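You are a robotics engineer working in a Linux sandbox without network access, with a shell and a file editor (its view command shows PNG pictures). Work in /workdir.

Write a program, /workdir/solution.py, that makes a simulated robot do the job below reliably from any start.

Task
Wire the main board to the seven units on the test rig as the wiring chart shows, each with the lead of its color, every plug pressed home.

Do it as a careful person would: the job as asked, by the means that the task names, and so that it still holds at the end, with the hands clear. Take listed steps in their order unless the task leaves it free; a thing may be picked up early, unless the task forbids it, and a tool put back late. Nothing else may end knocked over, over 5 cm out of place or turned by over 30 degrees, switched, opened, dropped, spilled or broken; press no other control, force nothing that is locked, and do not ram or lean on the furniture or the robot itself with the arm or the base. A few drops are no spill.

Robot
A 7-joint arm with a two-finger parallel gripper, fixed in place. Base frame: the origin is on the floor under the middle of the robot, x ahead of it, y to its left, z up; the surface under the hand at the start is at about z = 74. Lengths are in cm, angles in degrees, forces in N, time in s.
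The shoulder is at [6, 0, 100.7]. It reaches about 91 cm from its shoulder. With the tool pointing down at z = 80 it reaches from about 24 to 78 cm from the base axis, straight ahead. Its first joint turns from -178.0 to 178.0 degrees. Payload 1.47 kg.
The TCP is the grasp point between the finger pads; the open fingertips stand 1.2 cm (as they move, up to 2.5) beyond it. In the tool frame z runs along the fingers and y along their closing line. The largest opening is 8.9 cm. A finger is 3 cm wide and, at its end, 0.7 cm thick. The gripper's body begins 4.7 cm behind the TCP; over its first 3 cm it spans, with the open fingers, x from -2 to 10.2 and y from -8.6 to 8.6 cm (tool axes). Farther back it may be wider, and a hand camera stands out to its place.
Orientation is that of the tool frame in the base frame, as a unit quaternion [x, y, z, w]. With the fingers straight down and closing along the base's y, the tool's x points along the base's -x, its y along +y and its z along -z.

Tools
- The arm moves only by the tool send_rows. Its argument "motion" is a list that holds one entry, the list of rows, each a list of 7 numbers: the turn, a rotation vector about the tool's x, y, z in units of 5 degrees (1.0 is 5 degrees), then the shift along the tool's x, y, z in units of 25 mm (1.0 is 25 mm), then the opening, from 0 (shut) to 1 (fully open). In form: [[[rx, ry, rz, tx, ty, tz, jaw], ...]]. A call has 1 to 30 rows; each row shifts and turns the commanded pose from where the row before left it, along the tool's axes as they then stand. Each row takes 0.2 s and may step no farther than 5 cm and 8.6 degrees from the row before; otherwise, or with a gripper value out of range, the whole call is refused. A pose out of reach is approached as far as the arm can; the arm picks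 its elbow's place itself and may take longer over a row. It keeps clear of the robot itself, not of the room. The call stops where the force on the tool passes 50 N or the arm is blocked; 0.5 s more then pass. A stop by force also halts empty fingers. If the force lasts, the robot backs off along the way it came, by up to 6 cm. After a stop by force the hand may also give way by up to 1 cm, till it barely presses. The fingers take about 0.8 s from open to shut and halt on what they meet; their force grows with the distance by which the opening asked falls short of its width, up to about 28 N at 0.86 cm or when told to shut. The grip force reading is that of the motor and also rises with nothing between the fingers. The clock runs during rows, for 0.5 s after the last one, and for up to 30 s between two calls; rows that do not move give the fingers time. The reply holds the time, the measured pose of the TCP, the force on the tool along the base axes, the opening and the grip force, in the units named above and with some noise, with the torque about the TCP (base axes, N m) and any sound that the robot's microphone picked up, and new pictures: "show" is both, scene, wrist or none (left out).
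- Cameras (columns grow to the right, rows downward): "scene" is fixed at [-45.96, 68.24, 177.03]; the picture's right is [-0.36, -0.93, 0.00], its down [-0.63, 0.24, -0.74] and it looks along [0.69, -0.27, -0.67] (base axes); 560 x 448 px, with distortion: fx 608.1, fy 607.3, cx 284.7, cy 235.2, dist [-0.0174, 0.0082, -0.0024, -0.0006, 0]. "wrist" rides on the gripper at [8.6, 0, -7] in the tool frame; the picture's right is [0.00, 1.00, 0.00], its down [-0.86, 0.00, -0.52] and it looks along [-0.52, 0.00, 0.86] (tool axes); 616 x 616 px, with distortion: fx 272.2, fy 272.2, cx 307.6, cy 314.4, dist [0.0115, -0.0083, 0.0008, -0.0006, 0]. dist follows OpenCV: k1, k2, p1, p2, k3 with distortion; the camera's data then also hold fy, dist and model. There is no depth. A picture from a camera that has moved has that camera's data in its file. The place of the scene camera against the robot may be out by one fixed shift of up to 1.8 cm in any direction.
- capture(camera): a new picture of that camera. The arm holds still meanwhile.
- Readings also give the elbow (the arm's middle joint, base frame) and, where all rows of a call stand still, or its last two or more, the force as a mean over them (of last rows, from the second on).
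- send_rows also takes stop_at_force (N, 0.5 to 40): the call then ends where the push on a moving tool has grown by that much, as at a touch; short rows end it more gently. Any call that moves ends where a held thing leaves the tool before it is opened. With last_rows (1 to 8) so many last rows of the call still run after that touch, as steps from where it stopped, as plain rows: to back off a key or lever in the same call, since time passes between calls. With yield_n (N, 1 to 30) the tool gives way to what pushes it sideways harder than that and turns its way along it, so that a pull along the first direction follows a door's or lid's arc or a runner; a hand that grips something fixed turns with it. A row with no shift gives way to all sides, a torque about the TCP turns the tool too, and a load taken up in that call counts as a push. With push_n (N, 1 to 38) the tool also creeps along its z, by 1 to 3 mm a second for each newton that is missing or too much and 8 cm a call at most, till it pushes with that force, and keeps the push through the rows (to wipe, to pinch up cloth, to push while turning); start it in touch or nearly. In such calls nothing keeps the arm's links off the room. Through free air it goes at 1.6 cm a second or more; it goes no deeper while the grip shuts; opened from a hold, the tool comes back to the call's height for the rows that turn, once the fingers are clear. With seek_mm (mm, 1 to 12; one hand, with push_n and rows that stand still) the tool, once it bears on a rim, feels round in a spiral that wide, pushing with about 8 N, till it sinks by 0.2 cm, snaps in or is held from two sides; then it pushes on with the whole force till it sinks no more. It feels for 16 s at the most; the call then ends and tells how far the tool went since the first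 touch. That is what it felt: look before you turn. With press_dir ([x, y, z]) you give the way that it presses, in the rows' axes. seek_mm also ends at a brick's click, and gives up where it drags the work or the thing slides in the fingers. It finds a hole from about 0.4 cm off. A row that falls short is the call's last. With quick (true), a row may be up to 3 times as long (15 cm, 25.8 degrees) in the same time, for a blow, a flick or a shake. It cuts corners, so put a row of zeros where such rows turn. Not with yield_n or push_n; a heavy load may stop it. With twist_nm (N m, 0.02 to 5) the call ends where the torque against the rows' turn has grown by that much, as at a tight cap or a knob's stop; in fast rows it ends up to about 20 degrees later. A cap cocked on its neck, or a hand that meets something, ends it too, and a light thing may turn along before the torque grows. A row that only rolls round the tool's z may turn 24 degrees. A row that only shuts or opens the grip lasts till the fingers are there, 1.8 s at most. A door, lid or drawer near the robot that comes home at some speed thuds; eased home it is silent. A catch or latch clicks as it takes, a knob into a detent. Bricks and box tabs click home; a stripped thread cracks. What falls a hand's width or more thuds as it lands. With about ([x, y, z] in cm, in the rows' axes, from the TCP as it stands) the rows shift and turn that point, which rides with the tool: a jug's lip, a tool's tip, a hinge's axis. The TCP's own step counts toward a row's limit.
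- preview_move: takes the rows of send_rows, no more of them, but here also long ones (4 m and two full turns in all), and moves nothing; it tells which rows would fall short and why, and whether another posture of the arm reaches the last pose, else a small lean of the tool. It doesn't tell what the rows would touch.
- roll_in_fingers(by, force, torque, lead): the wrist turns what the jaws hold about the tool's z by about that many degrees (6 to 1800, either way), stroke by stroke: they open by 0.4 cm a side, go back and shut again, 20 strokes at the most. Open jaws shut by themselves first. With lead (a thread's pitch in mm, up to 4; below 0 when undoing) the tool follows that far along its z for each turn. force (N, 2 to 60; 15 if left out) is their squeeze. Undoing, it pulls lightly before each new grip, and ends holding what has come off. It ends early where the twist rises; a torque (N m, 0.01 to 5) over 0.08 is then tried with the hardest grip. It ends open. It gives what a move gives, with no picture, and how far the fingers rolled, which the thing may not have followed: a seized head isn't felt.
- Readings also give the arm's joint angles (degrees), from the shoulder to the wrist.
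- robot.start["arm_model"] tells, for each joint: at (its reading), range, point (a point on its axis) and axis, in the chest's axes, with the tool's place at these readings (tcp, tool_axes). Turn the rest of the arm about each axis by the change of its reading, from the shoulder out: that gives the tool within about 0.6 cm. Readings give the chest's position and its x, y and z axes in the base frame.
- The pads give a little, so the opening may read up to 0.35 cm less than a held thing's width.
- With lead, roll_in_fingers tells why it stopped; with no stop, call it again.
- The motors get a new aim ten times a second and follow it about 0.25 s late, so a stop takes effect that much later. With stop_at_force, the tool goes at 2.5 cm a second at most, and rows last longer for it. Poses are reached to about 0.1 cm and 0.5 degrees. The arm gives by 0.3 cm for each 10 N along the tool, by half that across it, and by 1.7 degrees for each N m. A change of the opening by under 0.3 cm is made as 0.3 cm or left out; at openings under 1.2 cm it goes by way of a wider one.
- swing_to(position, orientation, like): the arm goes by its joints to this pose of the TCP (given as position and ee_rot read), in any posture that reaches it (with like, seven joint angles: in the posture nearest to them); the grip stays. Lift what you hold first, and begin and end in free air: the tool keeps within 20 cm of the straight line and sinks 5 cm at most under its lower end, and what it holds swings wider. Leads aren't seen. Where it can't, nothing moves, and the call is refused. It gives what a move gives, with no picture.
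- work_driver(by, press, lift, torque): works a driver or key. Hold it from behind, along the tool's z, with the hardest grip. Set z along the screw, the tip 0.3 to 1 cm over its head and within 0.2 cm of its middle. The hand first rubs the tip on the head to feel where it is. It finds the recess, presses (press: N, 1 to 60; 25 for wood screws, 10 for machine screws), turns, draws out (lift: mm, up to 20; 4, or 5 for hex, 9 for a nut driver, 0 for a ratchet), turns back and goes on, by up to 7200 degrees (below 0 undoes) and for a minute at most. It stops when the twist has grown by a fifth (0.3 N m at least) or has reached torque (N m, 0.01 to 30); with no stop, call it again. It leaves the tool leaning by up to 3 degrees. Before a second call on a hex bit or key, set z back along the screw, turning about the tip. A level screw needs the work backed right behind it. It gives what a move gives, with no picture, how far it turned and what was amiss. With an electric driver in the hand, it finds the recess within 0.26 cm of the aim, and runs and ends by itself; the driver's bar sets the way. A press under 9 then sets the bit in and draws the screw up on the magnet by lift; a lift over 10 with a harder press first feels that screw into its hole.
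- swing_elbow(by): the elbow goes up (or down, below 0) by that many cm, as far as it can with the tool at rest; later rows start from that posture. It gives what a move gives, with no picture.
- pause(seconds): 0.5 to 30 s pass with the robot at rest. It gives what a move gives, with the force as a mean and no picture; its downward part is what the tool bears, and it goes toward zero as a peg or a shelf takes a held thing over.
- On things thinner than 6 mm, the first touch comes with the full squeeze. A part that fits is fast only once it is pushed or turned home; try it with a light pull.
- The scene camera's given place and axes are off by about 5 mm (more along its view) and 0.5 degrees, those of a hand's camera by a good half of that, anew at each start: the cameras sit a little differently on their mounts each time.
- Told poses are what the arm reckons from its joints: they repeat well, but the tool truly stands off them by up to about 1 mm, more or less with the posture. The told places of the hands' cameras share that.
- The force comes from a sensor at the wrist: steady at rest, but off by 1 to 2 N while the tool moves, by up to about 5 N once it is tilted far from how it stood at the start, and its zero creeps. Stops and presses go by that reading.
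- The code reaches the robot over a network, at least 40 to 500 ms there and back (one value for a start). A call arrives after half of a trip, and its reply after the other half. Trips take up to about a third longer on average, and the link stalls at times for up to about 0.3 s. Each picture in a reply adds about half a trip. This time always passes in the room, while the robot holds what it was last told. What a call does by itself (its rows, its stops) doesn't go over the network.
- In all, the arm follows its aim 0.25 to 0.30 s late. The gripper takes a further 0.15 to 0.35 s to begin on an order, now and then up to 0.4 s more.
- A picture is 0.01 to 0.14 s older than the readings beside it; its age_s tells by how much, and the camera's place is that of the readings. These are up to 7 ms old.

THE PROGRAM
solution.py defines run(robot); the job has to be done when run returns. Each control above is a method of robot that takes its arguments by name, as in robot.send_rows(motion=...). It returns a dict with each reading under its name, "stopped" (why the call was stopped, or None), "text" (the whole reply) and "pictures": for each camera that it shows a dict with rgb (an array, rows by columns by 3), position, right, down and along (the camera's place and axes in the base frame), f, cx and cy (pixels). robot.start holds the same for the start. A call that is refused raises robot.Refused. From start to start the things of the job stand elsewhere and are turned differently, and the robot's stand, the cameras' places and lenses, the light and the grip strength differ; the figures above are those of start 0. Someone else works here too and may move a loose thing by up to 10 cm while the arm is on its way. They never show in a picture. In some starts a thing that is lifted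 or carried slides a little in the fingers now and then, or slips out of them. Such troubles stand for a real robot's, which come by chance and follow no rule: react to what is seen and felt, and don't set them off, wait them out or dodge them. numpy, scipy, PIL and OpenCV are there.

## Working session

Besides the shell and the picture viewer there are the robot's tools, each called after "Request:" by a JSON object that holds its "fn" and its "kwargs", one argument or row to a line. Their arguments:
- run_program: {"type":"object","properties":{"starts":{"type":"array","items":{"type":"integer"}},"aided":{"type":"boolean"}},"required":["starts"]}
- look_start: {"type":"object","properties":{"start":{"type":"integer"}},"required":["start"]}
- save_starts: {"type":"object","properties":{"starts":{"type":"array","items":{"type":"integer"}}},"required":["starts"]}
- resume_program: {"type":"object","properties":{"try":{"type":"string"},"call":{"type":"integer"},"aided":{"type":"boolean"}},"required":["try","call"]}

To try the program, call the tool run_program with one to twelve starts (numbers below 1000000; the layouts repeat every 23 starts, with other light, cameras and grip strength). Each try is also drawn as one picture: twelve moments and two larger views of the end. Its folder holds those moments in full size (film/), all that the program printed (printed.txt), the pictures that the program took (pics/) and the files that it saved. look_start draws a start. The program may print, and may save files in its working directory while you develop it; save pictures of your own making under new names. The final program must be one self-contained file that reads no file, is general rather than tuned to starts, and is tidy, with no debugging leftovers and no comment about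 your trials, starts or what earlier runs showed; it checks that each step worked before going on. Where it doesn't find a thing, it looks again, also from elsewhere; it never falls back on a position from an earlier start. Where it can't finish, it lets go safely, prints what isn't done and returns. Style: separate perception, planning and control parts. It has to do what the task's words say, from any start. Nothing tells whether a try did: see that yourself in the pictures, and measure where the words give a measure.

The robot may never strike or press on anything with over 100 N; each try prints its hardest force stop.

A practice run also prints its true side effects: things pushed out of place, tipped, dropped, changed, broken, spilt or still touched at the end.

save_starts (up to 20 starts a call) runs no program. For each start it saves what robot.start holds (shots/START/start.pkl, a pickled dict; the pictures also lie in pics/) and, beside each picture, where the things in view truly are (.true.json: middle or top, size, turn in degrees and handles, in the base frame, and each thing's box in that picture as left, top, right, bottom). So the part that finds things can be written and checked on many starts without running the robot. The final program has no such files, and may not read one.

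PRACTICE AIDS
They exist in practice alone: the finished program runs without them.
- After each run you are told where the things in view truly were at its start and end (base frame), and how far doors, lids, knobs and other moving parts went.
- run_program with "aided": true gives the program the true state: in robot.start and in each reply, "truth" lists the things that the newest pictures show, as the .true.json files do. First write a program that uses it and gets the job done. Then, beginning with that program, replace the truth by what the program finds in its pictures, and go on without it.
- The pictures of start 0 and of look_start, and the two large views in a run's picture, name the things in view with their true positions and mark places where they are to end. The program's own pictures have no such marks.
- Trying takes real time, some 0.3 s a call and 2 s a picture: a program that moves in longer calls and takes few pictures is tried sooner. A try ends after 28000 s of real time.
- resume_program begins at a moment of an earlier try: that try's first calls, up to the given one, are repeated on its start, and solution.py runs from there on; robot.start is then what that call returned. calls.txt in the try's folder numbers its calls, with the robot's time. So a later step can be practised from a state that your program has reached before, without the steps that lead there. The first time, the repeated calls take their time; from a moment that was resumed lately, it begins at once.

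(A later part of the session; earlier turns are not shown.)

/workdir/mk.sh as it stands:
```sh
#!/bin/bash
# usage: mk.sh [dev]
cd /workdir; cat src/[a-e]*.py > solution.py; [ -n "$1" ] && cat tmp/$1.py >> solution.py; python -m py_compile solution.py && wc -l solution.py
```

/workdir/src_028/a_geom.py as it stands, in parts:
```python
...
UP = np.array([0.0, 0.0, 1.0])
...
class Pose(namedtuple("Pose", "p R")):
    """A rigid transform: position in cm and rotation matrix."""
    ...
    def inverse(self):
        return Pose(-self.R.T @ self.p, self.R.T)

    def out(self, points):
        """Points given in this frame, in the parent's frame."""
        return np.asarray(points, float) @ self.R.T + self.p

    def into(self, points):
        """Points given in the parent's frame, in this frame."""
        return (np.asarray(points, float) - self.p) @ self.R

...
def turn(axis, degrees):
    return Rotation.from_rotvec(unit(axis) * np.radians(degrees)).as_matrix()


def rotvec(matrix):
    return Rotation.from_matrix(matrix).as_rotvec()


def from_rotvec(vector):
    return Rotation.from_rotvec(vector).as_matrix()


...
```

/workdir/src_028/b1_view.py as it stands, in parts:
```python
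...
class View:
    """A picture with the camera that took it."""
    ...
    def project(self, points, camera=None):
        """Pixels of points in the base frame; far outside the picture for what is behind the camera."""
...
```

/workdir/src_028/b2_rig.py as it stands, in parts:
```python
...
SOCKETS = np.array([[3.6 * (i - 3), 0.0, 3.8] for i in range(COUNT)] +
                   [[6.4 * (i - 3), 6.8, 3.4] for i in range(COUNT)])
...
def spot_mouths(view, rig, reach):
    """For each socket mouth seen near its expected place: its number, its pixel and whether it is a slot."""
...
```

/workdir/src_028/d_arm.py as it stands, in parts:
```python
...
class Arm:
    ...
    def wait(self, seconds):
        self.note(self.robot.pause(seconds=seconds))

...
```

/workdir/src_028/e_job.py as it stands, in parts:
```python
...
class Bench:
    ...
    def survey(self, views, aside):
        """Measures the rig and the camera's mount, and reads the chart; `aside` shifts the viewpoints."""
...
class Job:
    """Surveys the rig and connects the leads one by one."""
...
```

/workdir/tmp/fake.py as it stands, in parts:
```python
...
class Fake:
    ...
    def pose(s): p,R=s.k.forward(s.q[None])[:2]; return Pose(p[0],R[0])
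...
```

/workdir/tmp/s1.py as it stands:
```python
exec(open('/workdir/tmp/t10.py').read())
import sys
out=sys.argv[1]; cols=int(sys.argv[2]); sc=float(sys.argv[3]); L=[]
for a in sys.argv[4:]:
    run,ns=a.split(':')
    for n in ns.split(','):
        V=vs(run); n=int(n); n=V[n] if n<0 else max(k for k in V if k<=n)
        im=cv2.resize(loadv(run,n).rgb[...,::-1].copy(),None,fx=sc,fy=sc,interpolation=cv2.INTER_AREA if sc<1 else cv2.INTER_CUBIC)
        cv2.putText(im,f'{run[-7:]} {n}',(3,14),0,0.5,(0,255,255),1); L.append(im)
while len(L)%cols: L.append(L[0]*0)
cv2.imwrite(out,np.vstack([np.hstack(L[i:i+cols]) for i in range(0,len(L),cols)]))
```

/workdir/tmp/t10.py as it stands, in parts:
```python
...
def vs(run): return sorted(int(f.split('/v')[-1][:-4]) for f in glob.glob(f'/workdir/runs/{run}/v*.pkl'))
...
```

```bash
cd /workdir; python - <<'E'
import json
d=json.load(open('shots/71/pics/000_scene.true.json'))
for t in (d if isinstance(d,list) else d['things'])[:20]: print({k:v for k,v in t.items() if k in('name','centre','top','size','turn')})
E
cat src/b2_rig.py; for f in runs/02[5-8]*/log.txt; do echo -n "$(basename $(dirname $f)) "; head -1 $f | cut -d']' -f2-4 | cut -c1-80; done
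```

```text
{'name': 'red lead', 'centre': [51.7, -40.1, 74.3]}
{'name': 'red plug', 'centre': [37.4, -40.8, 74.7], 'size': [1.4, 1.4, 4.2]}
{'name': 'red plug', 'centre': [66.0, -39.6, 74.7], 'size': [1.4, 1.4, 4.2]}
{'name': 'blue lead', 'centre': [52.8, 21.8, 74.3]}
{'name': 'blue plug', 'centre': [38.6, 20.4, 74.7], 'size': [1.4, 1.4, 4.2]}
{'name': 'blue plug', 'centre': [67.1, 23.1, 74.7], 'size': [1.4, 1.4, 4.2]}
{'name': 'white lead', 'centre': [46.7, 17.9, 74.3]}
{'name': 'white plug', 'centre': [32.6, 15.6, 74.6], 'size': [1.8, 1.2, 4.2]}
{'name': 'white plug', 'centre': [60.8, 20.0, 74.6], 'size': [1.8, 1.2, 4.2]}
{'name': 'yellow lead', 'centre': [44.5, -34.2, 74.3]}
{'name': 'yellow plug', 'centre': [30.2, -32.7, 74.7], 'size': [1.4, 1.4, 4.2]}
{'name': 'yellow plug', 'centre': [58.7, -35.9, 74.7], 'size': [1.4, 1.4, 4.2]}
{'name': 'purple lead', 'centre': [45.3, -51.4, 74.3]}
{'name': 'purple plug', 'centre': [31.3, -48.3, 74.6], 'size': [1.8, 1.2, 4.2]}
{'name': 'purple plug', 'centre': [59.2, -54.7, 74.6], 'size': [1.8, 1.2, 4.2]}
{'name': 'orange lead', 'centre': [41.1, 27.3, 74.3]}

# ---------------------------------------------------------------- perception: the rig

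# The rig's frame: origin on the bench under J4, x along the row toward J7, y toward the units.
# The board's sockets come first, from J1 on; then the units' sockets, in the same direction.
COUNT = 7
SOCKETS = np.array([[3.6 * (i - 3), 0.0, 3.8] for i in range(COUNT)] +
                   [[6.4 * (i - 3), 6.8, 3.4] for i in range(COUNT)])
PATCH_PITCH = 0.05


def on_rig(rig, places, margin=0.0):
    return (abs(rig.into(places)[..., :2] - [0, 3.5]) < np.array([23, 11]) + margin).all(axis=-1)


def colour_gains(views, rig):
    """The factors for red, green and blue that give the bench round the rig its usual tint."""
    points = grid(rig, np.arange(-45.0, 46), np.arange(-17.0, 15))
    colours = np.vstack([view.sample(np.float32(view.rgb[:HAND_ROW]), points)[~on_rig(rig, points, 2)] for view in views])
    lit = colours[(colours.min(axis=1) > 35) & (colours.max(axis=1) < 250)]
    return np.clip(BENCH_TINT / np.median(lit / lit[:, 1:2], axis=0), 0.75, 1.3) if len(lit) > 100 else 1.0


def grey(view):
    return view.rgb.astype(np.float32).mean(axis=2)


def peak(scores):
    """The column and row of the highest score, to a fraction of a pixel, and that score."""
    _, best, _, (col, row) = cv2.minMaxLoc(scores)
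    place = np.array([col, row], float)
    if 0 < col < scores.shape[1] - 1 and 0 < row < scores.shape[0] - 1:
        for axis, (a, b) in enumerate((scores[row, [col - 1, col + 1]], scores[[row - 1, row + 1], col])):
            place[axis] += 0.5 * (a - b) / min(a - 2 * best + b, -1e-9)
    return place, best


def align_row(view, rig):
    """The rig's frame, refined by the row of white sockets, and how well they match."""
    pitch, reach = 0.1, 4.0
    xs, ys = np.arange(-13.2, 13.25, pitch), np.arange(-1.8, 1.85, pitch)
    x, y = np.meshgrid((xs + 1.8) % 3.6 - 1.8, ys)
    pattern = (np.maximum(abs(x), abs(y)) < 1.25) & (np.hypot(x, y) > 0.4) & (abs(xs) < 12.2)
    whiteness = view.rgb.min(axis=2).astype(np.float32)
    found = []
    for angle in np.arange(-7.0, 7.1, 1.0):
        frame = rig @ Pose(UP * SOCKETS[0, 2], turn(UP, angle))
        flat = view.sample(whiteness, grid(frame, np.arange(xs[0] - reach, xs[-1] + reach, pitch),
                                           np.arange(ys[0] - reach, ys[-1] + reach, pitch)))
        place, score = peak(cv2.matchTemplate(flat, pattern.astype(np.float32), cv2.TM_CCOEFF_NORMED))
        found.append((Pose(frame.out(np.r_[place * pitch - reach, -SOCKETS[0, 2]]), frame.R), score))
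    return max(found, key=lambda item: item[1])


def mouth_pattern(on_board, slot):
    """What a socket's mouth looks like: dark in white on the board, a bright rim in black at a unit."""
    x, y = np.meshgrid(*[np.arange(-0.95, 0.96, PATCH_PITCH)] * 2)
    beyond = np.maximum(abs(x) - 0.33, abs(y) - 0.72) if slot else np.hypot(x, y) - 0.34
    pattern = beyond > 0 if on_board else np.where(beyond > 0.06, 0.35, np.where(beyond > -0.03, 1.0, 0.0))
    return cv2.GaussianBlur(pattern.astype(np.float32), (0, 0), 1.2)


def spot_mouths(view, rig, reach):
    """For each socket mouth seen near its expected place: its number, its pixel and whether it is a slot."""
    image, spots = grey(view), []
    steps = np.arange(-0.95 - reach, 0.96 + reach, PATCH_PITCH)
    for index, place in enumerate(SOCKETS):
        frame = rig @ Pose(place, np.eye(3))
        if view.scale(frame.p) < 9:
            continue
        patch = view.sample(image, grid(frame, steps, steps))
        matches = [peak(cv2.matchTemplate(patch, mouth_pattern(index < COUNT, slot), cv2.TM_CCOEFF_NORMED))
                   for slot in (False, True)]
        slot = bool(matches[1][1] > matches[0][1])
        shift, score = matches[slot]
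        if score > (0.8 if index < COUNT else 0.55):
            spots.append((index, view.project(frame.out(np.r_[shift * PATCH_PITCH - reach, 0])), slot))
    return spots


def calibrate(views, rig):
    """The rig's frame and the hand camera's mounting error from views in different wrist poses.

    Also returns each socket's balance of votes for being a slot, and how many views agree with the result."""
    def unpack(x):
        return rig @ Pose(x[:3], turn(UP, x[3])), Pose(x[4:7], from_rotvec(np.radians(x[7:10])))

    def misses(x):
        frame, mount = unpack(x)
        return [view.project(frame.out(SOCKETS[index]), view.told @ mount) - pixel for view, index, pixel, _ in spots]

    def residuals(x):
        return np.r_[np.ravel(misses(x)), x[4:7] / 0.3, x[7:10] / 0.3]

    x = np.zeros(10)
    for reach in (0.9, 0.5):
        frame, mount = unpack(x)
        for view in views:
            view.camera = view.told @ mount
        spots = [(view, *spot) for view in views for spot in spot_mouths(view, frame, reach)]
        x = least_squares(residuals, x, loss="soft_l1", f_scale=0.7).x
    frame, mount = unpack(x)
    good = [spot for spot, miss in zip(spots, misses(x)) if np.linalg.norm(miss) < 2.5]
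    slots = [sum(1 if slot else -1 for _, index, _, slot in good if index == i) for i in range(len(SOCKETS))]
    for view in views:
        view.camera = view.told @ mount
    return frame, mount, slots, sum(sum(spot[0] is view for spot in good) >= 5 for view in views)

025_start12  rig [ 49.74 -23.92  73.85] -90.1 mount [-0.01 -0.15  0.19] [-0.01 -0.1  -0.1 
025_start13  rig [ 49.81 -19.01  74.02] -90.1 mount [ 0.12  0.33 -0.01] [-0.05  0.03  0.08
025_start14  rig [ 49.75 -14.07  74.  ] -90.0 mount [ 0.13  0.12 -0.91] [-0.07 -0.03 -0.08
025_start15    swing [ 45.  -0. -73. 117. -82.   1. 130.] off 16.0 None
025_start16  rig [54.7  -8.97 74.05] -89.9 mount [-0.12  0.19 -0.47] [ 0.06  0.15 -0.07
025_start17  rig [ 49.78 -19.03  73.99] -89.9 mount [ 0.13 -0.19  0.27] [ 0.15 -0.17  0.21
025_start18  rig [ 44.81 -14.11  74.06] -90.2 mount [-0.09  0.4  -0.34] [-0.15 -0.16  0.11
025_start19  rig [ 49.65 -18.97  73.99] -90.2 mount [0.06 0.15 0.28] [-0.2   0.03 -0.1 
025_start20  rig [ 49.55 -13.92  74.22] -90.2 mount [ 0.41 -0.01  0.49] [ 0.08 -0.06 -0.06
025_start21  rig [ 44.78 -14.01  74.05] -90.0 mount [0.08 0.01 0.37] [-0.02  0.12 -0.02
025_start22  rig [ 44.55 -18.85  74.09] -89.9 mount [0.12 0.19 0.61] [-0.02  0.11 -0.1 
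025_start75  rig [ 49.72 -13.96  73.99] -90.0 mount [-0.17  0.14  0.24] [-0.23 -0.28 -0.1 
027_start35  rig [ 49.78 -24.05  73.98] -90.0 mount [ 0.36 -0.19  0.52] [0.11 0.01 0.05
027_start36  rig [ 49.73 -19.13  74.05] -90.0 mount [0.31 0.12 0.08] [-0.05 -0.01  0.37
027_start37  rig [ 49.78 -13.99  74.05] -89.9 mount [-0.1   0.02 -0.7 ] [-0.14 -0.08  0.03
027_start38  rig [ 49.69 -18.93  74.01] -90.0 mount [ 0.1  -0.03  0.58] [-0.03  0.16  0.11
027_start39  rig [54.78 -9.05 74.03] -89.9 mount [ 0.18  0.27 -0.07] [-0.1  -0.12  0.01
027_start40  rig [ 49.78 -19.01  74.07] -90.1 mount [0.2  0.27 0.03] [-0.09  0.05 -0.04
027_start41  rig [ 44.68 -14.04  74.14] -90.1 mount [-0.2  -0.02  0.06] [-0.1  -0.11  0.03
027_start42  rig [ 49.64 -19.12  74.04] -90.2 mount [-0.28  0.03 -0.68] [-0.04 -0.05  0.18
027_start43  rig [ 49.68 -14.08  74.12] -90.1 mount [-0.14 -0.46  0.76] [-0.21  0.03 -0.13
027_start44  rig [ 44.68 -14.05  73.94] -89.9 mount [ 0.1  -0.01 -0.59] [-0.02 -0.02  0.07
027_start45  rig [ 44.8  -18.97  74.23] -90.0 mount [ 0.01 -0.06  0.77] [ 0.05  0.09 -0.02
027_start69  rig [52.14 25.25 73.88] -44.7 mount [-0.03 -0.11  0.12] [ 0.06 -0.22 -0.16
028_start70  rig [ 44.73 -14.    74.05] -89.9 mount [ 0.22 -0.09 -0.25] [ 0.01 -0.08  0.  
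028_start71  rig [44.62 -8.8  73.52] -89.8 mount [-0.39  0.05  0.79] [-0.52  0.98 -0.1 
028_start72  rig [ 54.76 -13.89  73.84] -90.2 mount [-0.1  -0.21  0.64] [ 0.05 -0.26 -0.03
028_start73  rig [ 49.69 -14.14  74.03] -90.2 mount [ 0.42 -0.04 -0.18] [-0.12  0.08  0.15
028_start74  rig [ 54.77 -18.97  73.99] -90.0 mount [0.26 0.02 0.23] [-0.07  0.17  0.04
028_start76  rig [54.61 -9.16 74.27] -89.8 mount [0.08 0.19 0.29] [ 0.05 -0.1  -0.02
028_start77  rig [ 54.67 -19.08  74.01] -90.1 mount [-0.04 -0.11 -0.48] [-0.05  0.16  0.08
028_start78  rig [52.03 25.29 74.09] -44.9 mount [ 0.06 -0.05 -0.1 ] [0.04 0.06 0.  
028_start79  rig [ 44.73 -18.98  74.09] -90.0 mount [ 0.04  0.21 -0.08] [-0.38 -0.03  0.1 
028_start80  rig [59.61 -9.09 73.99] -90.1 mount [ 0.12 -0.2   0.26] [ 0.07 -0.05 -0.06
028_start92  rig [52.06 25.29 74.05] -45.2 mount [-0.12 -0.01  0.44] [-0.01 -0.15 -0.08
028_start98  rig [ 49.58 -14.03  74.1 ] -90.2 mount [-0.11  0.13  0.38] [-0.2  -0.06  0.14
```

```bash
cd /workdir; cat tmp/t10.py; cat src/b1_view.py | head -90
```

```text
exec(open('/workdir/tmp/ld.py').read())
W=[('blue',0,0,1),('red',0,1,0),('purple',1,2,4),('yellow',0,3,3),('white',1,4,2),('green',1,5,6),('orange',0,6,5)]
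LEADS={c:Lead(c,FLAT_BODY if f else ROUND_BODY,j,7+u) for c,f,j,u in W}
def overlay(view,lead,pose,h=2.9,size=240):
    c=view.project(pose.p); s=view.scale(pose.p)*h; k=size/(2*s)
    M=np.array([[k,0,size/2-k*c[0]],[0,k,size/2-k*c[1]]]); im=cv2.warpAffine(view.rgb,M,(size,size),flags=cv2.INTER_CUBIC)
    C=np.array(list(itertools.product((-1,1),repeat=3))); P=view.project(pose.out(C*lead.body))@M[:,:2].T+M[:,2]
    for i,j in itertools.combinations(range(8),2):
        if abs(C[i]-C[j]).sum()==2: cv2.line(im,tuple(P[i].round().astype(int).tolist()),tuple(P[j].round().astype(int).tolist()),(0,255,255),1)
    P=view.project(pose.out([[0,0,1.2],[0,0,2.2]]))@M[:,:2].T+M[:,2]; cv2.line(im,*[tuple(p.round().astype(int).tolist()) for p in P],(255,0,255),1)
    return im
def ypr(R):
    z=R[:,2]; y=heading(z); p=-np.degrees(np.arcsin(z[2])); r=heading((plug_axes(y,p).T@R)[:,0]); return np.array([y,p,r]).round(1)
_G={}
def gains_of(run):
    if run not in _G:
        _G[run]=1.0; V=vs(run); w=loadv(run,V[4]); views=[loadv(run,V[i]) for i in (0,2,3)]
        for v in views: v.camera=v.told@(w.told.inverse()@w.camera)
        _G[run]=colour_gains(views,w.rig)
    return _G[run]
def loadv(run,n):
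    d=pickle.load(open(f'/workdir/runs/{run}/v{n:03d}.pkl','rb')); p=d['pic']; p['rgb']=cv2.imdecode(p['rgb'],1)
    v=View(p,d['mount'] and Pose(*d['mount']),d['rig'] and Pose(*d['rig']),gains_of(run)); v.truth=d['truth'] or []; v.rig=d['rig'] and Pose(*d['rig']); v.tool=Pose(*d['tool']); return v
def vs(run): return sorted(int(f.split('/v')[-1][:-4]) for f in glob.glob(f'/workdir/runs/{run}/v*.pkl'))
def layer_ov(view,lead,pose,size=240):
    import copy; v=copy.copy(view); L=view.layers(lead.colour); v.rgb=(np.dstack([L[...,0],L[...,0],np.maximum(L[...,0],L[...,1])])*255).astype(np.uint8); return overlay(v,lead,pose,size=size)

# ---------------------------------------------------------------- perception: pictures

# Each lead's plastic in dim light: its range of hue in degrees and its least saturation; then how bright light
# shifts the hue and lowers the saturation. White is told apart otherwise.
HUES = {"red": (-14, 8, 0.52, 3, 0.12), "orange": (10, 33, 0.52, 8, 0.12), "yellow": (39, 62, 0.5, 6, 0.12),
        "green": (112, 140, 0.48, 0, 0.15), "blue": (218, 243, 0.54, -6, 0.06), "purple": (249, 295, 0.44, 0, 0.14)}
BENCH_TINT = np.array([0.79, 1.0, 1.16])    # the bench top's red, green and blue in neutral light
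HAND_ROW = 520                              # the gripper's body fills the hand camera's picture from this row on


def balanced(rgb, gains):
    """The picture with its colour cast taken out; what is overexposed stays white."""
    rgb = rgb / 255
    return np.float32(np.maximum(np.minimum(rgb * gains, 1), rgb[..., 1:2] * ramp(rgb, 0.5, 1.0)))


class View:
    """A picture with the camera that took it."""

    def __init__(self, picture, mount=None, rig=None, gains=1.0):
        self.rgb, self.rig = picture["rgb"], rig
        self.matrix = np.array([[picture["f"], 0, picture["cx"]],
                                [0, picture.get("fy", picture["f"]), picture["cy"]], [0, 0, 1]])
        self.dist = np.array(picture.get("dist", np.zeros(5)), float)
        told = np.column_stack([picture["right"], picture["down"], picture["along"]])
        self.told = Pose(np.array(picture["position"], float), from_rotvec(rotvec(told)))
        self.camera = self.told if mount is None else self.told @ mount
        self.hsv = cv2.cvtColor(cv2.GaussianBlur(balanced(self.rgb, gains), (0, 0), 0.6), cv2.COLOR_RGB2HSV)
        self.kept = {}

    def plain(self):
        """An image that is 1 where the camera looks past the rig."""
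        rows, cols = np.indices(self.rgb.shape[:2])[:, ::2, ::2]
        places = self.on_level(np.column_stack([cols.ravel(), rows.ravel()]), BENCH_Z + 0.4)
        return cv2.resize(np.float32(~on_rig(self.rig, places)).reshape(rows.shape), self.rgb.shape[1::-1])

    def layers(self, colour):
        """An image of four layers: likeness to a lead's colour, darkness, not hidden by the hand, not before the rig."""
        if colour not in self.kept:
            clear = np.indices(self.rgb.shape[:2])[0] < HAND_ROW
            self.kept[colour] = np.float32(np.dstack([likeness(self, colour) * clear, darkness(self), clear, self.plain]))
        return self.kept[colour]

    def project(self, points, camera=None):
        """Pixels of points in the base frame; far outside the picture for what is behind the camera."""
        local = (camera or self.camera).into(points)
        depth = np.maximum(local[..., 2], 1e-3)
        x, y = local[..., 0] / depth, local[..., 1] / depth
        k1, k2, p1, p2, k3 = self.dist
        r2 = np.minimum(x * x + y * y, 3.0)
        gain = 1 + r2 * (k1 + r2 * (k2 + r2 * k3))
        bent = np.stack([x * gain + 2 * p1 * x * y + p2 * (r2 + 2 * x * x),
                         y * gain + p1 * (r2 + 2 * y * y) + 2 * p2 * x * y], axis=-1)
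        return np.clip(bent * np.diag(self.matrix)[:2] + self.matrix[:2, 2], -9999, 9999)

    def rays(self, pixels):
        flat = cv2.undistortPoints(np.asarray(pixels, float).reshape(-1, 1, 2), self.matrix, self.dist)[:, 0]
        return unit(np.column_stack([flat, np.ones(len(flat))]) @ self.camera.R.T)

    def on_level(self, pixels, z):
        """Where the pixels' rays meet the level plane at height z."""
        rays = self.rays(pixels)
        return self.camera.p + rays * (z - self.camera.p[2]) / np.minimum(rays[:, 2:], -1e-3)

    def scale(self, points):
        """Pixels per cm at these points."""
        return self.matrix[0, 0] / np.maximum(self.camera.into(points)[..., 2], 1.0)

    def sample(self, image, points):
        """The image's values at a 2-D array of points; 0 outside the picture."""
        pixels = self.project(points).astype(np.float32)
        return cv2.remap(image, pixels[..., 0], pixels[..., 1], cv2.INTER_LINEAR)


def grid(frame, xs, ys):
    """Points in the frame's x-y plane; rows follow ys and columns follow xs."""
    x, y = np.meshgrid(xs, ys)
    return frame.out(np.stack([x, y, np.zeros_like(x)], axis=-1))


def hue_mask(hsv, low, high, saturation):
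    return ((hsv[..., 0] - low) % 360 <= high - low) & (hsv[..., 1] >= saturation) & (hsv[..., 2] > 0.06)


def disc(radius):
    return cv2.getStructuringElement(cv2.MORPH_ELLIPSE, (2 * radius + 1, 2 * radius + 1))
```

```bash
cd /workdir; cat tmp/ld.py; cat > tmp/t120.py <<'E'
exec(open('/workdir/tmp/t10.py').read())
import sys,os
def cal(views, rig, zs=None, passes=(0.9,0.5), rs=0.3, ps=0.3):
    def unpack(x):
        return rig @ Pose(x[:3], turn(UP, x[3])), Pose(x[4:7], from_rotvec(np.radians(x[7:10])))
    def misses(x):
        frame, mount = unpack(x)
        return [view.project(frame.out(SOCKETS[index]), view.told @ mount) - pixel for view, index, pixel, _ in spots]
    def residuals(x):
        return np.r_[np.ravel(misses(x)), x[4:7] / ps, x[7:10] / rs, [] if zs is None else (unpack(x)[0].p[2]-74)/zs]
    x = np.zeros(10)
    for reach in passes:
        frame, mount = unpack(x)
        for view in views: view.camera = view.told @ mount
        spots = [(view, *spot) for view in views for spot in spot_mouths(view, frame, reach)]
        x = least_squares(residuals, x, loss="soft_l1", f_scale=0.7).x
    frame, mount = unpack(x); M=np.array(misses(x))
    return frame,mount,[(sum(s[0] is v for s in spots), round(float(np.sqrt(np.mean(M[[s[0] is v for s in spots]]**2))),2)) for v in views],spots,M
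def views_of(run):
    V=vs(run); out=[]
    for n in V[:5]:
        d=pickle.load(open(f'/workdir/runs/{run}/v{n:03d}.pkl','rb')); p=d['pic']; p['rgb']=cv2.imdecode(p['rgb'],1); out.append((View(p),d))
    return [out[i][0] for i in (0,2,3)], Pose(*out[2][1]['rig']), [Pose(*out[i][1]['tool']) for i in (0,2,3)]
if __name__=='__main__':
  for run in sys.argv[1:]:
    views,rig,T=views_of(run); s=run
    for zs in (None,0.02):
        f,m,st,_,_=cal(views,rig,zs); e=f.p-[44.75+5*round((f.p[0]-44.75)/5),-9+5*round((f.p[1]+9)/5),74]
        s+=f' | {e.round(2)} m {m.p.round(2)} {np.degrees(rotvec(m.R)).round(2)} '+' '.join(f'{a}:{b}' for a,b in st)
    print(s)
E
python tmp/t120.py $(ls runs | grep -E '^02[78]')
```

```text
import glob,pickle,json,time
for _f in sorted(glob.glob('/workdir/src/[abc]*.py')): exec(open(_f).read())
np.set_printoptions(precision=2,suppress=True,linewidth=200)
def reps(run,pat='*'): return [pickle.load(open(f,'rb')) for f in sorted(glob.glob(f'/workdir/runs/{run}/rep_{pat}.pkl'))]
def save(n,im): cv2.imwrite(n,np.ascontiguousarray(im[...,::-1]) if im.ndim==3 else im)
def tile(L,cols):
    L=list(L)
    while len(L)%cols: L.append(L[0]*0)
    return np.vstack([np.hstack(L[i:i+cols]) for i in range(0,len(L),cols)])
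027_start35 | [ 0.03 -0.05 -0.02] m [ 0.36 -0.19  0.52] [0.11 0.01 0.05] 12:0.09 9:0.13 13:0.16 | [ 0.03 -0.05 -0.  ] m [ 0.36 -0.18  0.5 ] [0.11 0.01 0.04] 12:0.09 8:0.16 13:0.16
027_start36 | [-0.02 -0.13  0.05] m [0.31 0.12 0.08] [-0.05 -0.01  0.37] 12:0.13 9:0.19 14:0.19 | [-0.01 -0.12  0.  ] m [0.3  0.1  0.12] [-0.06 -0.01  0.41] 12:0.14 9:0.21 14:0.18
027_start37 | [0.03 0.01 0.05] m [-0.1   0.02 -0.7 ] [-0.14 -0.08  0.03] 12:0.13 9:0.16 12:0.11 | [0.04 0.02 0.  ] m [-0.11 -0.01 -0.66] [-0.16 -0.08  0.05] 12:0.15 9:0.19 12:0.13
027_start38 | [-0.06  0.07  0.01] m [ 0.1  -0.03  0.58] [-0.03  0.16  0.11] 11:0.29 7:0.41 11:0.2 | [-0.06  0.07  0.  ] m [ 0.09 -0.04  0.59] [-0.03  0.16  0.11] 11:0.29 7:0.44 11:0.2
027_start39 | [ 0.03 -0.05  0.03] m [ 0.18  0.27 -0.07] [-0.1  -0.12  0.01] 12:0.15 10:0.15 14:0.25 | [ 0.03 -0.05  0.  ] m [ 0.18  0.26 -0.05] [-0.11 -0.12  0.02] 12:0.17 10:0.15 14:0.26
027_start40 | [ 0.03 -0.01  0.07] m [0.2  0.27 0.03] [-0.09  0.05 -0.04] 12:0.08 9:0.13 12:0.21 | [ 0.04 -0.01  0.01] m [0.18 0.23 0.08] [-0.14  0.06 -0.  ] 12:0.13 9:0.19 12:0.25
027_start41 | [-0.07 -0.04  0.14] m [-0.2  -0.02  0.06] [-0.1  -0.11  0.03] 12:0.12 9:0.25 10:0.17 | [-0.04 -0.03  0.01] m [-0.23 -0.1   0.18] [-0.18 -0.07  0.05] 12:0.2 9:0.37 10:0.24
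027_start42 | [-0.11 -0.12  0.04] m [-0.28  0.03 -0.68] [-0.04 -0.05  0.18] 12:0.38 9:0.29 14:0.3 | [-0.1  -0.12  0.  ] m [-0.29  0.01 -0.64] [-0.05 -0.04  0.19] 12:0.39 9:0.33 14:0.3
027_start43 | [-0.07 -0.08  0.12] m [-0.14 -0.46  0.76] [-0.21  0.03 -0.13] 12:0.23 9:0.41 13:0.21 | [-0.05 -0.07  0.01] m [-0.16 -0.56  0.84] [-0.35  0.05 -0.09] 12:0.26 10:0.41 13:0.26
027_start44 | [-0.07 -0.05 -0.06] m [ 0.1  -0.01 -0.59] [-0.02 -0.02  0.07] 13:0.19 9:0.19 12:0.1 | [-0.08 -0.05 -0.  ] m [ 0.11  0.03 -0.64] [ 0.01 -0.04  0.09] 13:0.19 9:0.23 12:0.11
027_start45 | [0.05 0.03 0.23] m [ 0.01 -0.06  0.77] [ 0.05  0.09 -0.02] 13:0.17 9:0.18 14:0.24 | [0.11 0.06 0.03] m [-0.03 -0.18  0.95] [-0.01  0.08  0.19] 13:0.28 9:0.49 14:0.35
027_start69 | [ 2.39 -0.75 -0.12] m [-0.03 -0.11  0.12] [ 0.06 -0.22 -0.16] 12:0.24 10:0.17 13:0.22 | [ 2.38 -0.78 -0.01] m [-0.   -0.04  0.02] [ 0.11 -0.23 -0.26] 12:0.28 10:0.32 13:0.24
028_start70 | [-0.02  0.    0.05] m [ 0.22 -0.09 -0.25] [ 0.01 -0.08  0.  ] 12:0.16 8:0.14 12:0.3 | [-0.01  0.01  0.  ] m [ 0.21 -0.12 -0.21] [-0.01 -0.08  0.05] 12:0.17 8:0.17 12:0.32
028_start71 | [-0.13  0.2  -0.48] m [-0.39  0.05  0.79] [-0.52  0.98 -0.1 ] 12:0.79 9:1.47 11:0.92 | [-0.26  0.21 -0.01] m [-0.25  0.29  0.35] [-0.38  0.73 -0.14] 12:0.53 9:2.72 11:0.73
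028_start72 | [ 0.01  0.11 -0.16] m [-0.1  -0.21  0.64] [ 0.05 -0.26 -0.03] 12:0.15 10:0.16 12:0.24 | [-0.03  0.1  -0.01] m [-0.07 -0.11  0.51] [ 0.11 -0.29 -0.08] 12:0.26 10:0.42 12:0.33
028_start73 | [-0.06 -0.14  0.03] m [ 0.42 -0.04 -0.18] [-0.12  0.08  0.15] 12:0.15 10:0.18 14:0.16 | [-0.05 -0.13  0.  ] m [ 0.41 -0.06 -0.16] [-0.14  0.09  0.16] 12:0.16 10:0.19 14:0.16
028_start74 | [ 0.02  0.03 -0.01] m [0.26 0.02 0.23] [-0.07  0.17  0.04] 11:0.13 7:0.15 12:0.1 | [ 0.01  0.03 -0.  ] m [0.26 0.02 0.23] [-0.07  0.17  0.04] 11:0.14 7:0.16 12:0.1
028_start76 | [-0.14 -0.16  0.27] m [0.08 0.19 0.29] [ 0.05 -0.1  -0.02] 10:0.43 9:0.43 10:0.43 | [-0.08 -0.14  0.02] m [0.02 0.05 0.5 ] [-0.06 -0.02  0.06] 10:0.53 9:0.81 10:0.49
028_start77 | [-0.08 -0.08  0.01] m [-0.04 -0.11 -0.48] [-0.05  0.16  0.08] 11:0.11 8:0.2 12:0.19 | [-0.08 -0.08  0.  ] m [-0.04 -0.12 -0.47] [-0.05  0.16  0.09] 11:0.12 8:0.2 12:0.19
028_start78 | [ 2.28 -0.71  0.09] m [ 0.06 -0.05 -0.1 ] [0.04 0.06 0.  ] 12:0.08 10:0.11 13:0.1 | [ 2.29 -0.69  0.01] m [ 0.05 -0.1  -0.03] [0.01 0.08 0.04] 12:0.14 10:0.2 13:0.16
028_start79 | [-0.02  0.02  0.09] m [ 0.04  0.21 -0.08] [-0.38 -0.03  0.1 ] 12:0.15 8:0.23 13:0.31 | [0.   0.03 0.01] m [ 0.03  0.14 -0.01] [-0.46 -0.03  0.16] 12:0.18 8:0.3 13:0.33
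028_start80 | [-0.14 -0.09 -0.01] m [ 0.12 -0.2   0.26] [ 0.07 -0.05 -0.06] 10:0.18 8:0.11 9:0.18 | [-0.14 -0.09 -0.  ] m [ 0.12 -0.2   0.26] [ 0.07 -0.05 -0.06] 10:0.18 8:0.12 9:0.18
028_start92 | [ 2.31 -0.71  0.05] m [-0.12 -0.01  0.44] [-0.01 -0.15 -0.08] 12:0.07 8:0.13 12:0.19 | [ 2.31 -0.7   0.  ] m [-0.13 -0.04  0.48] [-0.03 -0.15 -0.05] 12:0.08 8:0.13 12:0.21
028_start98 | [-0.17 -0.03  0.1 ] m [-0.11  0.13  0.38] [-0.2  -0.06  0.14] 12:0.49 10:0.38 14:0.31 | [-0.15 -0.03  0.01] m [-0.13  0.08  0.47] [-0.23 -0.05  0.19] 12:0.48 10:0.49 14:0.3
```

```bash
cd /workdir; cat > tmp/t121.py <<'E'
exec(open('/workdir/tmp/t120.py').read().split("if __name__")[0])
for run in sys.argv[1:]:
    views,rig,T=views_of(run)
    f,m,st,spots,M=cal(views,rig)
    print(run,[ (k,v) for k,v in pickle.load(open(f'/workdir/runs/{run}/v{vs(run)[0]:03d}.pkl','rb'))['pic'].items() if k in('f','fy','cx','cy','dist','age_s','model')])
    print('ages',[pickle.load(open(f'/workdir/runs/{run}/v{n:03d}.pkl','rb'))['pic'].get('age_s') for n in vs(run)[:6]])
    for v,t in zip(views,T):
        print(' rel',(t.inverse()@v.told).p, np.degrees(rotvec((t.inverse()@v.told).R)))
        print('  ',' '.join(f'{s[1]}:({a:.1f},{b:.1f})' for s,(a,b) in zip(spots,M) if s[0] is v))
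    for pair in ((0,1),(0,2),(1,2)):
        f,m,st,_,_=cal([views[i] for i in pair],rig); print(pair,f.p,m.p,np.degrees(rotvec(m.R)),st)
E
python tmp/t121.py 028_start71 028_start76 028_start98; head -22 runs/028_start71/calls.txt;  python tmp/s1.py tmp/o.png 3 0.9 028_start71:4,10,14
```

```text
028_start71 [('f', 272.2), ('cx', 307.6), ('cy', 314.4), ('fy', 272.2), ('dist', array([ 0.01, -0.01,  0.  , -0.  ,  0.  ])), ('model', 'radial'), ('age_s', 0.085)]
ages [0.085, 0.071, 0.068, 0.08, 0.086, 0.099]
 rel [ 8.57 -0.04 -7.03] [-24.49 -24.44  87.54]
   0:(1.7,0.3) 1:(1.7,0.2) 2:(1.7,0.2) 4:(1.2,0.0) 5:(0.9,-0.1) 6:(0.7,-0.2) 7:(0.4,-0.1) 8:(0.8,-0.0) 9:(0.7,-0.0) 11:(1.1,-0.1) 12:(0.9,-0.1) 13:(0.2,-0.2)
 rel [ 8.57  0.09 -6.99] [-24.42 -24.3   87.47]
   0:(-1.5,0.7) 1:(-1.5,1.0) 2:(-1.5,1.2) 3:(-1.5,1.7) 4:(-1.4,1.8) 5:(-1.9,2.2) 6:(-1.4,0.8) 8:(-1.3,1.1) 10:(-1.5,1.7)
 rel [ 8.73  0.03 -6.96] [-24.32 -24.38  87.54]
   0:(0.3,-0.8) 1:(1.0,-0.8) 2:(1.0,-0.7) 4:(0.5,-0.9) 5:(-0.3,-1.0) 6:(-1.3,-0.9) 7:(-1.8,-1.5) 8:(-0.4,-1.2) 9:(0.3,-0.9) 11:(-0.1,-0.2) 12:(-1.3,0.0)
(0, 1) [44.2  -8.96 74.29] [0.06 0.68 0.11] [-0.12  0.55  0.  ] [(12, 0.22), (9, 0.33)]
(0, 2) [44.42 -8.73 74.28] [-0.06  0.48  0.08] [-0.12  0.36 -0.21] [(12, 0.4), (11, 0.31)]
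(1, 2) [44.63 -8.94 74.12] [-0.12  0.54  0.26] [-0.19 -0.1  -0.05] [(9, 0.42), (11, 0.18)]
028_start76 [('f', 272.2), ('cx', 307.6), ('cy', 314.4), ('fy', 272.2), ('dist', array([ 0.01, -0.01,  0.  , -0.  ,  0.  ])), ('model', 'radial'), ('age_s', 0.05)]
ages [0.05, 0.032, 0.023, 0.047, 0.026, 0.05]
 rel [ 8.57  0.13 -6.98] [-24.34 -24.42  87.62]
   0:(-0.0,-0.3) 1:(-0.1,-0.3) 2:(-0.2,-0.1) 4:(-0.6,-0.1) 5:(-0.7,-0.1) 6:(-0.9,-0.0) 8:(0.2,-0.1) 9:(-0.2,0.1) 11:(-0.9,0.1) 12:(-0.9,0.3)
 rel [ 8.77  0.1  -6.81] [-24.56 -24.33  87.67]
   0:(0.4,-0.6) 1:(0.4,-0.5) 2:(0.4,-0.4) 3:(0.4,-0.3) 4:(0.3,-0.3) 5:(0.3,-0.3) 6:(0.2,0.0) 9:(0.7,-0.5) 10:(0.6,-0.6)
 rel [ 8.67 -0.13 -6.98] [-24.43 -24.48  87.68]
   0:(0.7,0.4) 1:(0.4,0.4) 2:(0.0,0.3) 3:(-0.5,0.8) 4:(-0.4,0.3) 5:(-0.4,0.2) 6:(-0.4,0.3) 8:(0.7,0.6) 11:(-0.1,0.2) 12:(0.1,0.2)
(0, 1) [54.58 -9.27 74.51] [0.1  0.17 0.09] [-0.06  0.02  0.03] [(10, 0.11), (9, 0.11)]
(0, 2) [54.53 -9.18 74.47] [-0.    0.24  0.06] [-0.09  0.03  0.06] [(10, 0.3), (10, 0.33)]
(1, 2) [54.61 -9.12 74.38] [0.04 0.29 0.19] [0.05 0.07 0.05] [(9, 0.34), (10, 0.29)]
028_start98 [('f', 272.2), ('cx', 307.6), ('cy', 314.4), ('fy', 272.2), ('dist', array([ 0.01, -0.01,  0.  , -0.  ,  0.  ])), ('model', 'radial'), ('age_s', 0.109)]
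ages [0.109, 0.119, 0.104, 0.122, 0.121, 0.124]
 rel [ 8.53 -0.01 -6.95] [-24.51 -24.46  87.49]
   0:(0.2,-0.2) 1:(-0.1,-0.2) 2:(-0.4,-0.3) 4:(-0.8,-0.2) 5:(-1.0,-0.1) 6:(-1.0,-0.1) 7:(0.7,0.1) 8:(0.1,0.2) 9:(-0.4,0.1) 11:(-0.7,0.0) 12:(-0.7,-0.0) 13:(-0.9,-0.1)
 rel [ 8.65  0.03 -6.85] [-24.52 -24.26  87.63]
   0:(0.3,-0.0) 1:(0.3,-0.0) 2:(0.4,-0.0) 3:(0.4,-0.1) 4:(0.4,-0.3) 5:(0.4,-0.7) 6:(0.6,-1.0) 8:(0.4,0.1) 9:(0.2,-0.1) 10:(0.2,-0.3)
 rel [ 8.65 -0.07 -6.88] [-24.28 -24.23  87.47]
   0:(0.1,0.4) 1:(0.0,0.3) 2:(-0.1,0.2) 3:(-0.5,0.7) 4:(-0.2,0.1) 5:(-0.2,-0.1) 6:(-0.2,-0.1) 7:(0.3,0.7) 8:(0.1,0.6) 9:(0.2,0.4) 10:(-0.0,0.2) 11:(0.1,0.2) 12:(-0.0,-0.0) 13:(0.3,0.1)
(0, 1) [ 49.51 -14.19  74.45] [-0.03  0.15  0.04] [-0.35  0.03 -0.  ] [(12, 0.22), (10, 0.31)]
(0, 2) [ 49.46 -14.06  74.43] [-0.19  0.23  0.06] [-0.27  0.08  0.1 ] [(12, 0.26), (14, 0.27)]
(1, 2) [ 49.57 -14.01  74.31] [-0.14  0.3   0.2 ] [-0.17  0.1   0.11] [(10, 0.08), (14, 0.18)]
1 5.4 s swing_to
2 8.6 s swing_to
3 8.7 s preview_move
4 10.1 s send_rows
5 10.2 s capture
6 10.5 s preview_move
7 12.5 s send_rows
8 12.7 s capture
9 15.2 s swing_to
10 17.2 s swing_to
11 17.4 s preview_move
12 18.4 s send_rows
13 18.6 s capture
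14 19.8 s send_rows
15 22.2 s swing_to
16 22.3 s preview_move
17 23.4 s send_rows
18 23.5 s capture
19 26.1 s send_rows
20 28.7 s swing_to
21 31.0 s swing_to
22 31.1 s preview_move
```

View /workdir/tmp/o.png

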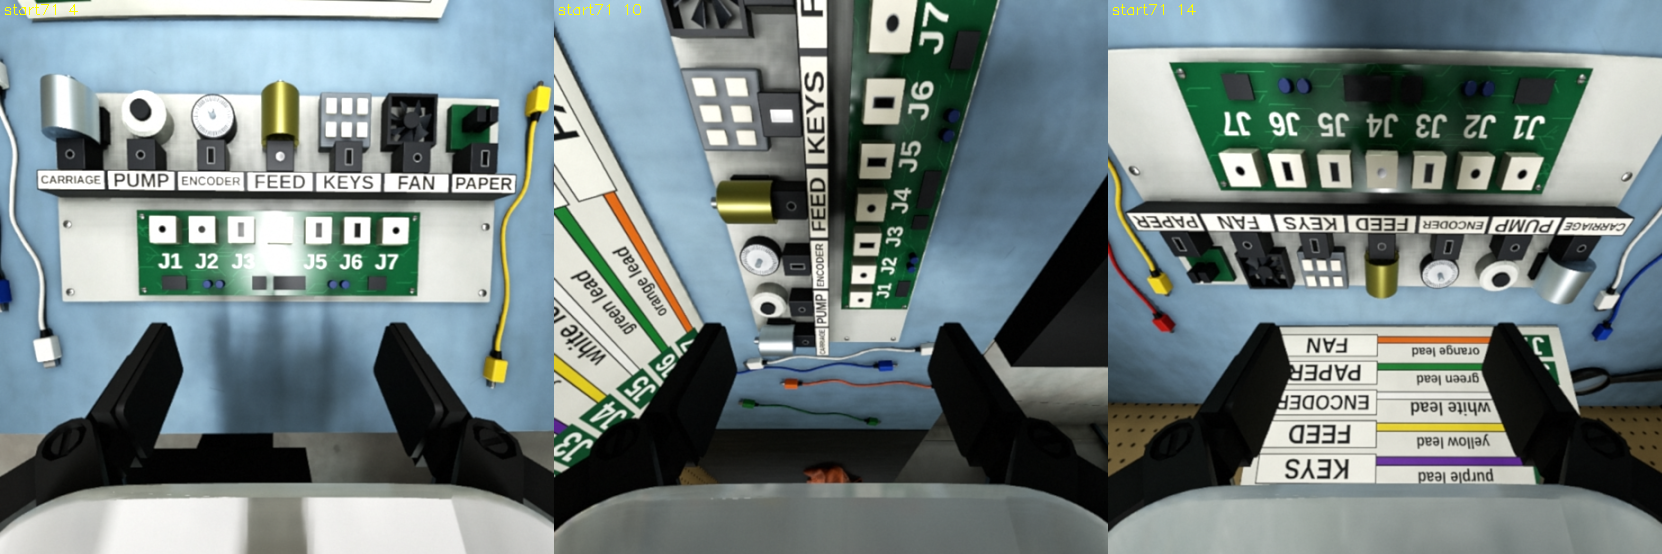

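```bash
cd /workdir; cat > tmp/t122.py <<'E'
exec(open('/workdir/tmp/t120.py').read().split("if __name__")[0])
for run in sys.argv[1:]:
    R=[];A=[]
    for n in vs(run):
        d=pickle.load(open(f'/workdir/runs/{run}/v{n:03d}.pkl','rb')); p=d['pic']; t=Pose(*d['tool']); R.append(t.into(np.array(p['position']))); A.append(p['age_s'])
    R=np.array(R); e=np.linalg.norm(R-np.median(R,axis=0),axis=1)
    L=[l.split() for l in open(f'/workdir/runs/{run}/calls.txt')]; dt=[float(b[1])-float(a[1]) for a,b in zip(L,L[1:]) if b[3]=='capture']
    views,rig,T=views_of(run); f,m,st,spots,M=cal(views,rig)
    print(run,'dt %.2f age %.2f drift med %.2f 90%% %.2f max %.2f'%(np.median(dt),np.mean(A),np.median(e),np.percentile(e,90),e.max()),'rms %.2f'%np.sqrt(np.mean(M**2)))
E
python tmp/t122.py $(ls runs | grep -E '^02[78]'); diff src_026/e_job.py src/e_job.py | sed -n '/next_lead\|A half-conn/,+30p' | head -60
```

```text
027_start35 dt 0.10 age 0.12 drift med 0.07 90% 0.11 max 0.40 rms 0.13
027_start36 dt 0.00 age 0.04 drift med 0.09 90% 0.14 max 0.27 rms 0.17
027_start37 dt 0.20 age 0.03 drift med 0.08 90% 0.11 max 0.25 rms 0.13
027_start38 dt 0.10 age 0.04 drift med 0.09 90% 0.12 max 0.50 rms 0.30
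027_start39 dt 0.40 age 0.04 drift med 0.08 90% 0.12 max 0.18 rms 0.20
027_start40 dt 0.10 age 0.03 drift med 0.09 90% 0.13 max 0.38 rms 0.15
027_start41 dt 0.20 age 0.09 drift med 0.11 90% 0.16 max 0.23 rms 0.18
027_start42 dt 0.20 age 0.10 drift med 0.09 90% 0.13 max 0.22 rms 0.33
027_start43 dt 0.10 age 0.09 drift med 0.08 90% 0.12 max 0.20 rms 0.28
027_start44 dt 0.40 age 0.04 drift med 0.09 90% 0.13 max 0.18 rms 0.16
027_start45 dt 0.20 age 0.12 drift med 0.10 90% 0.13 max 0.19 rms 0.20
027_start69 dt 0.20 age 0.04 drift med 0.08 90% 0.14 max 0.54 rms 0.21
028_start70 dt 0.30 age 0.04 drift med 0.08 90% 0.11 max 0.11 rms 0.22
028_start71 dt 0.10 age 0.08 drift med 0.09 90% 0.14 max 0.17 rms 1.06
028_start72 dt 0.00 age 0.12 drift med 0.08 90% 0.10 max 0.13 rms 0.19
028_start73 dt 0.10 age 0.04 drift med 0.08 90% 0.13 max 0.19 rms 0.16
028_start74 dt 0.20 age 0.03 drift med 0.07 90% 0.12 max 0.15 rms 0.13
028_start76 dt 0.10 age 0.04 drift med 0.11 90% 0.15 max 0.58 rms 0.43
028_start77 dt 0.00 age 0.04 drift med 0.08 90% 0.13 max 0.52 rms 0.17
028_start78 dt 0.10 age 0.04 drift med 0.08 90% 0.13 max 0.17 rms 0.10
028_start79 dt 0.20 age 0.04 drift med 0.08 90% 0.15 max 0.24 rms 0.24
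028_start80 dt 0.50 age 0.03 drift med 0.08 90% 0.16 max 0.20 rms 0.16
028_start92 dt 0.20 age 0.04 drift med 0.09 90% 0.15 max 0.20 rms 0.14
028_start98 dt 0.10 age 0.12 drift med 0.08 90% 0.12 max 0.12 rms 0.40
<         """A half-connected lead comes first. The hand needs free sockets on the outer side of a flat plug, so these
<         go next, from the middle of the board's row to one end and then to the other. The round ones fill the row up."""
---
>         """A half-connected lead comes first. The hand needs free sockets on the outer side of a flat plug, so the
>         middle of the board's row goes next, then the flat plugs toward one end and toward the other, then the rest."""
523,525c538,540
<             flat = lead.body is FLAT_BODY
<             return (not bench.ends(lead), record.tries // 6, not flat, flat and offset < 0,
<                     abs(offset) if flat else 0 if in_front else 1 + abs(offset) + 0.8 * hindered)
---
>             early = lead.body is FLAT_BODY or not offset
>             return (not bench.ends(lead), record.tries // 6, not early, early and offset < 0,
>                     abs(offset) if early else 0 if in_front else 1 + abs(offset) + 0.8 * hindered)
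541a557,572
>     def secure(self, look):
>         """Checks the seated plugs, if asked to `look`, and pushes those that are in doubt home again.
> 
>         Tells whether they were all seen to be in."""
>         bench, seen = self.bench, False
>         with self.attempt("check"):
>             if look:
>                 bench.check()
>                 seen = True
>         doubts, bench.doubts = bench.doubts.intersection(bench.seated), set()
>         for lead in bench.leads:
>             for socket in doubts.intersection(bench.ends(lead)):
>                 with self.attempt(f"{lead.colour} lead"):
>                     self.hand.press_again(lead, socket)
>         return seen and not doubts
> 
559,561c590
<                 if self.next_lead() is None:
<                     break
---
>             if self.secure(look=True) and self.next_lead() is None:
>                 break
```

```bash
cd /workdir; cat > tmp/exp1.py <<'E'


import pickle as _pk
np.set_printoptions(precision=3,suppress=True,linewidth=220)
def run(robot):
    job=Job(robot); b=job.bench; arm=job.arm; old=b.look; sets=[]
    def look():
        L=[]; p0=arm.pose
        for k in range(4):
            rep=robot.capture(camera='wrist'); v=View(rep['pictures']['wrist'],b.mount,b.rig); L.append((rep['pictures']['wrist'],tuple(arm.pose)))
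            sp={i:p for i,p,_ in spot_mouths(v,b.rig,0.9)}
            if k==0: s0=sp; c0=v.told
            d=[sp[i]-s0[i] for i in sp if i in s0]
            print(k,'t',rep.get('time'),'arm',p0.into(arm.pose.p),np.degrees(rotvec(p0.R.T@arm.pose.R)),'cam',c0.into(v.told.p),np.degrees(rotvec(c0.R.T@v.told.R)),'rel',arm.pose.into(v.told.p),'px',np.mean(d,axis=0) if d else None,rep['pictures']['wrist']['age_s'],flush=True)
            if k<3: arm.wait(0.5)
        sets.append(L); return v
    b.look=look
    b.survey(job.start_views,0)
    print(b.rig.p,b.mount.p,np.degrees(rotvec(b.mount.R)))
    _pk.dump((sets,tuple(b.rig)),open('sets.pkl','wb'))
E
./mk.sh exp1
```

```text
2018 solution.py
```

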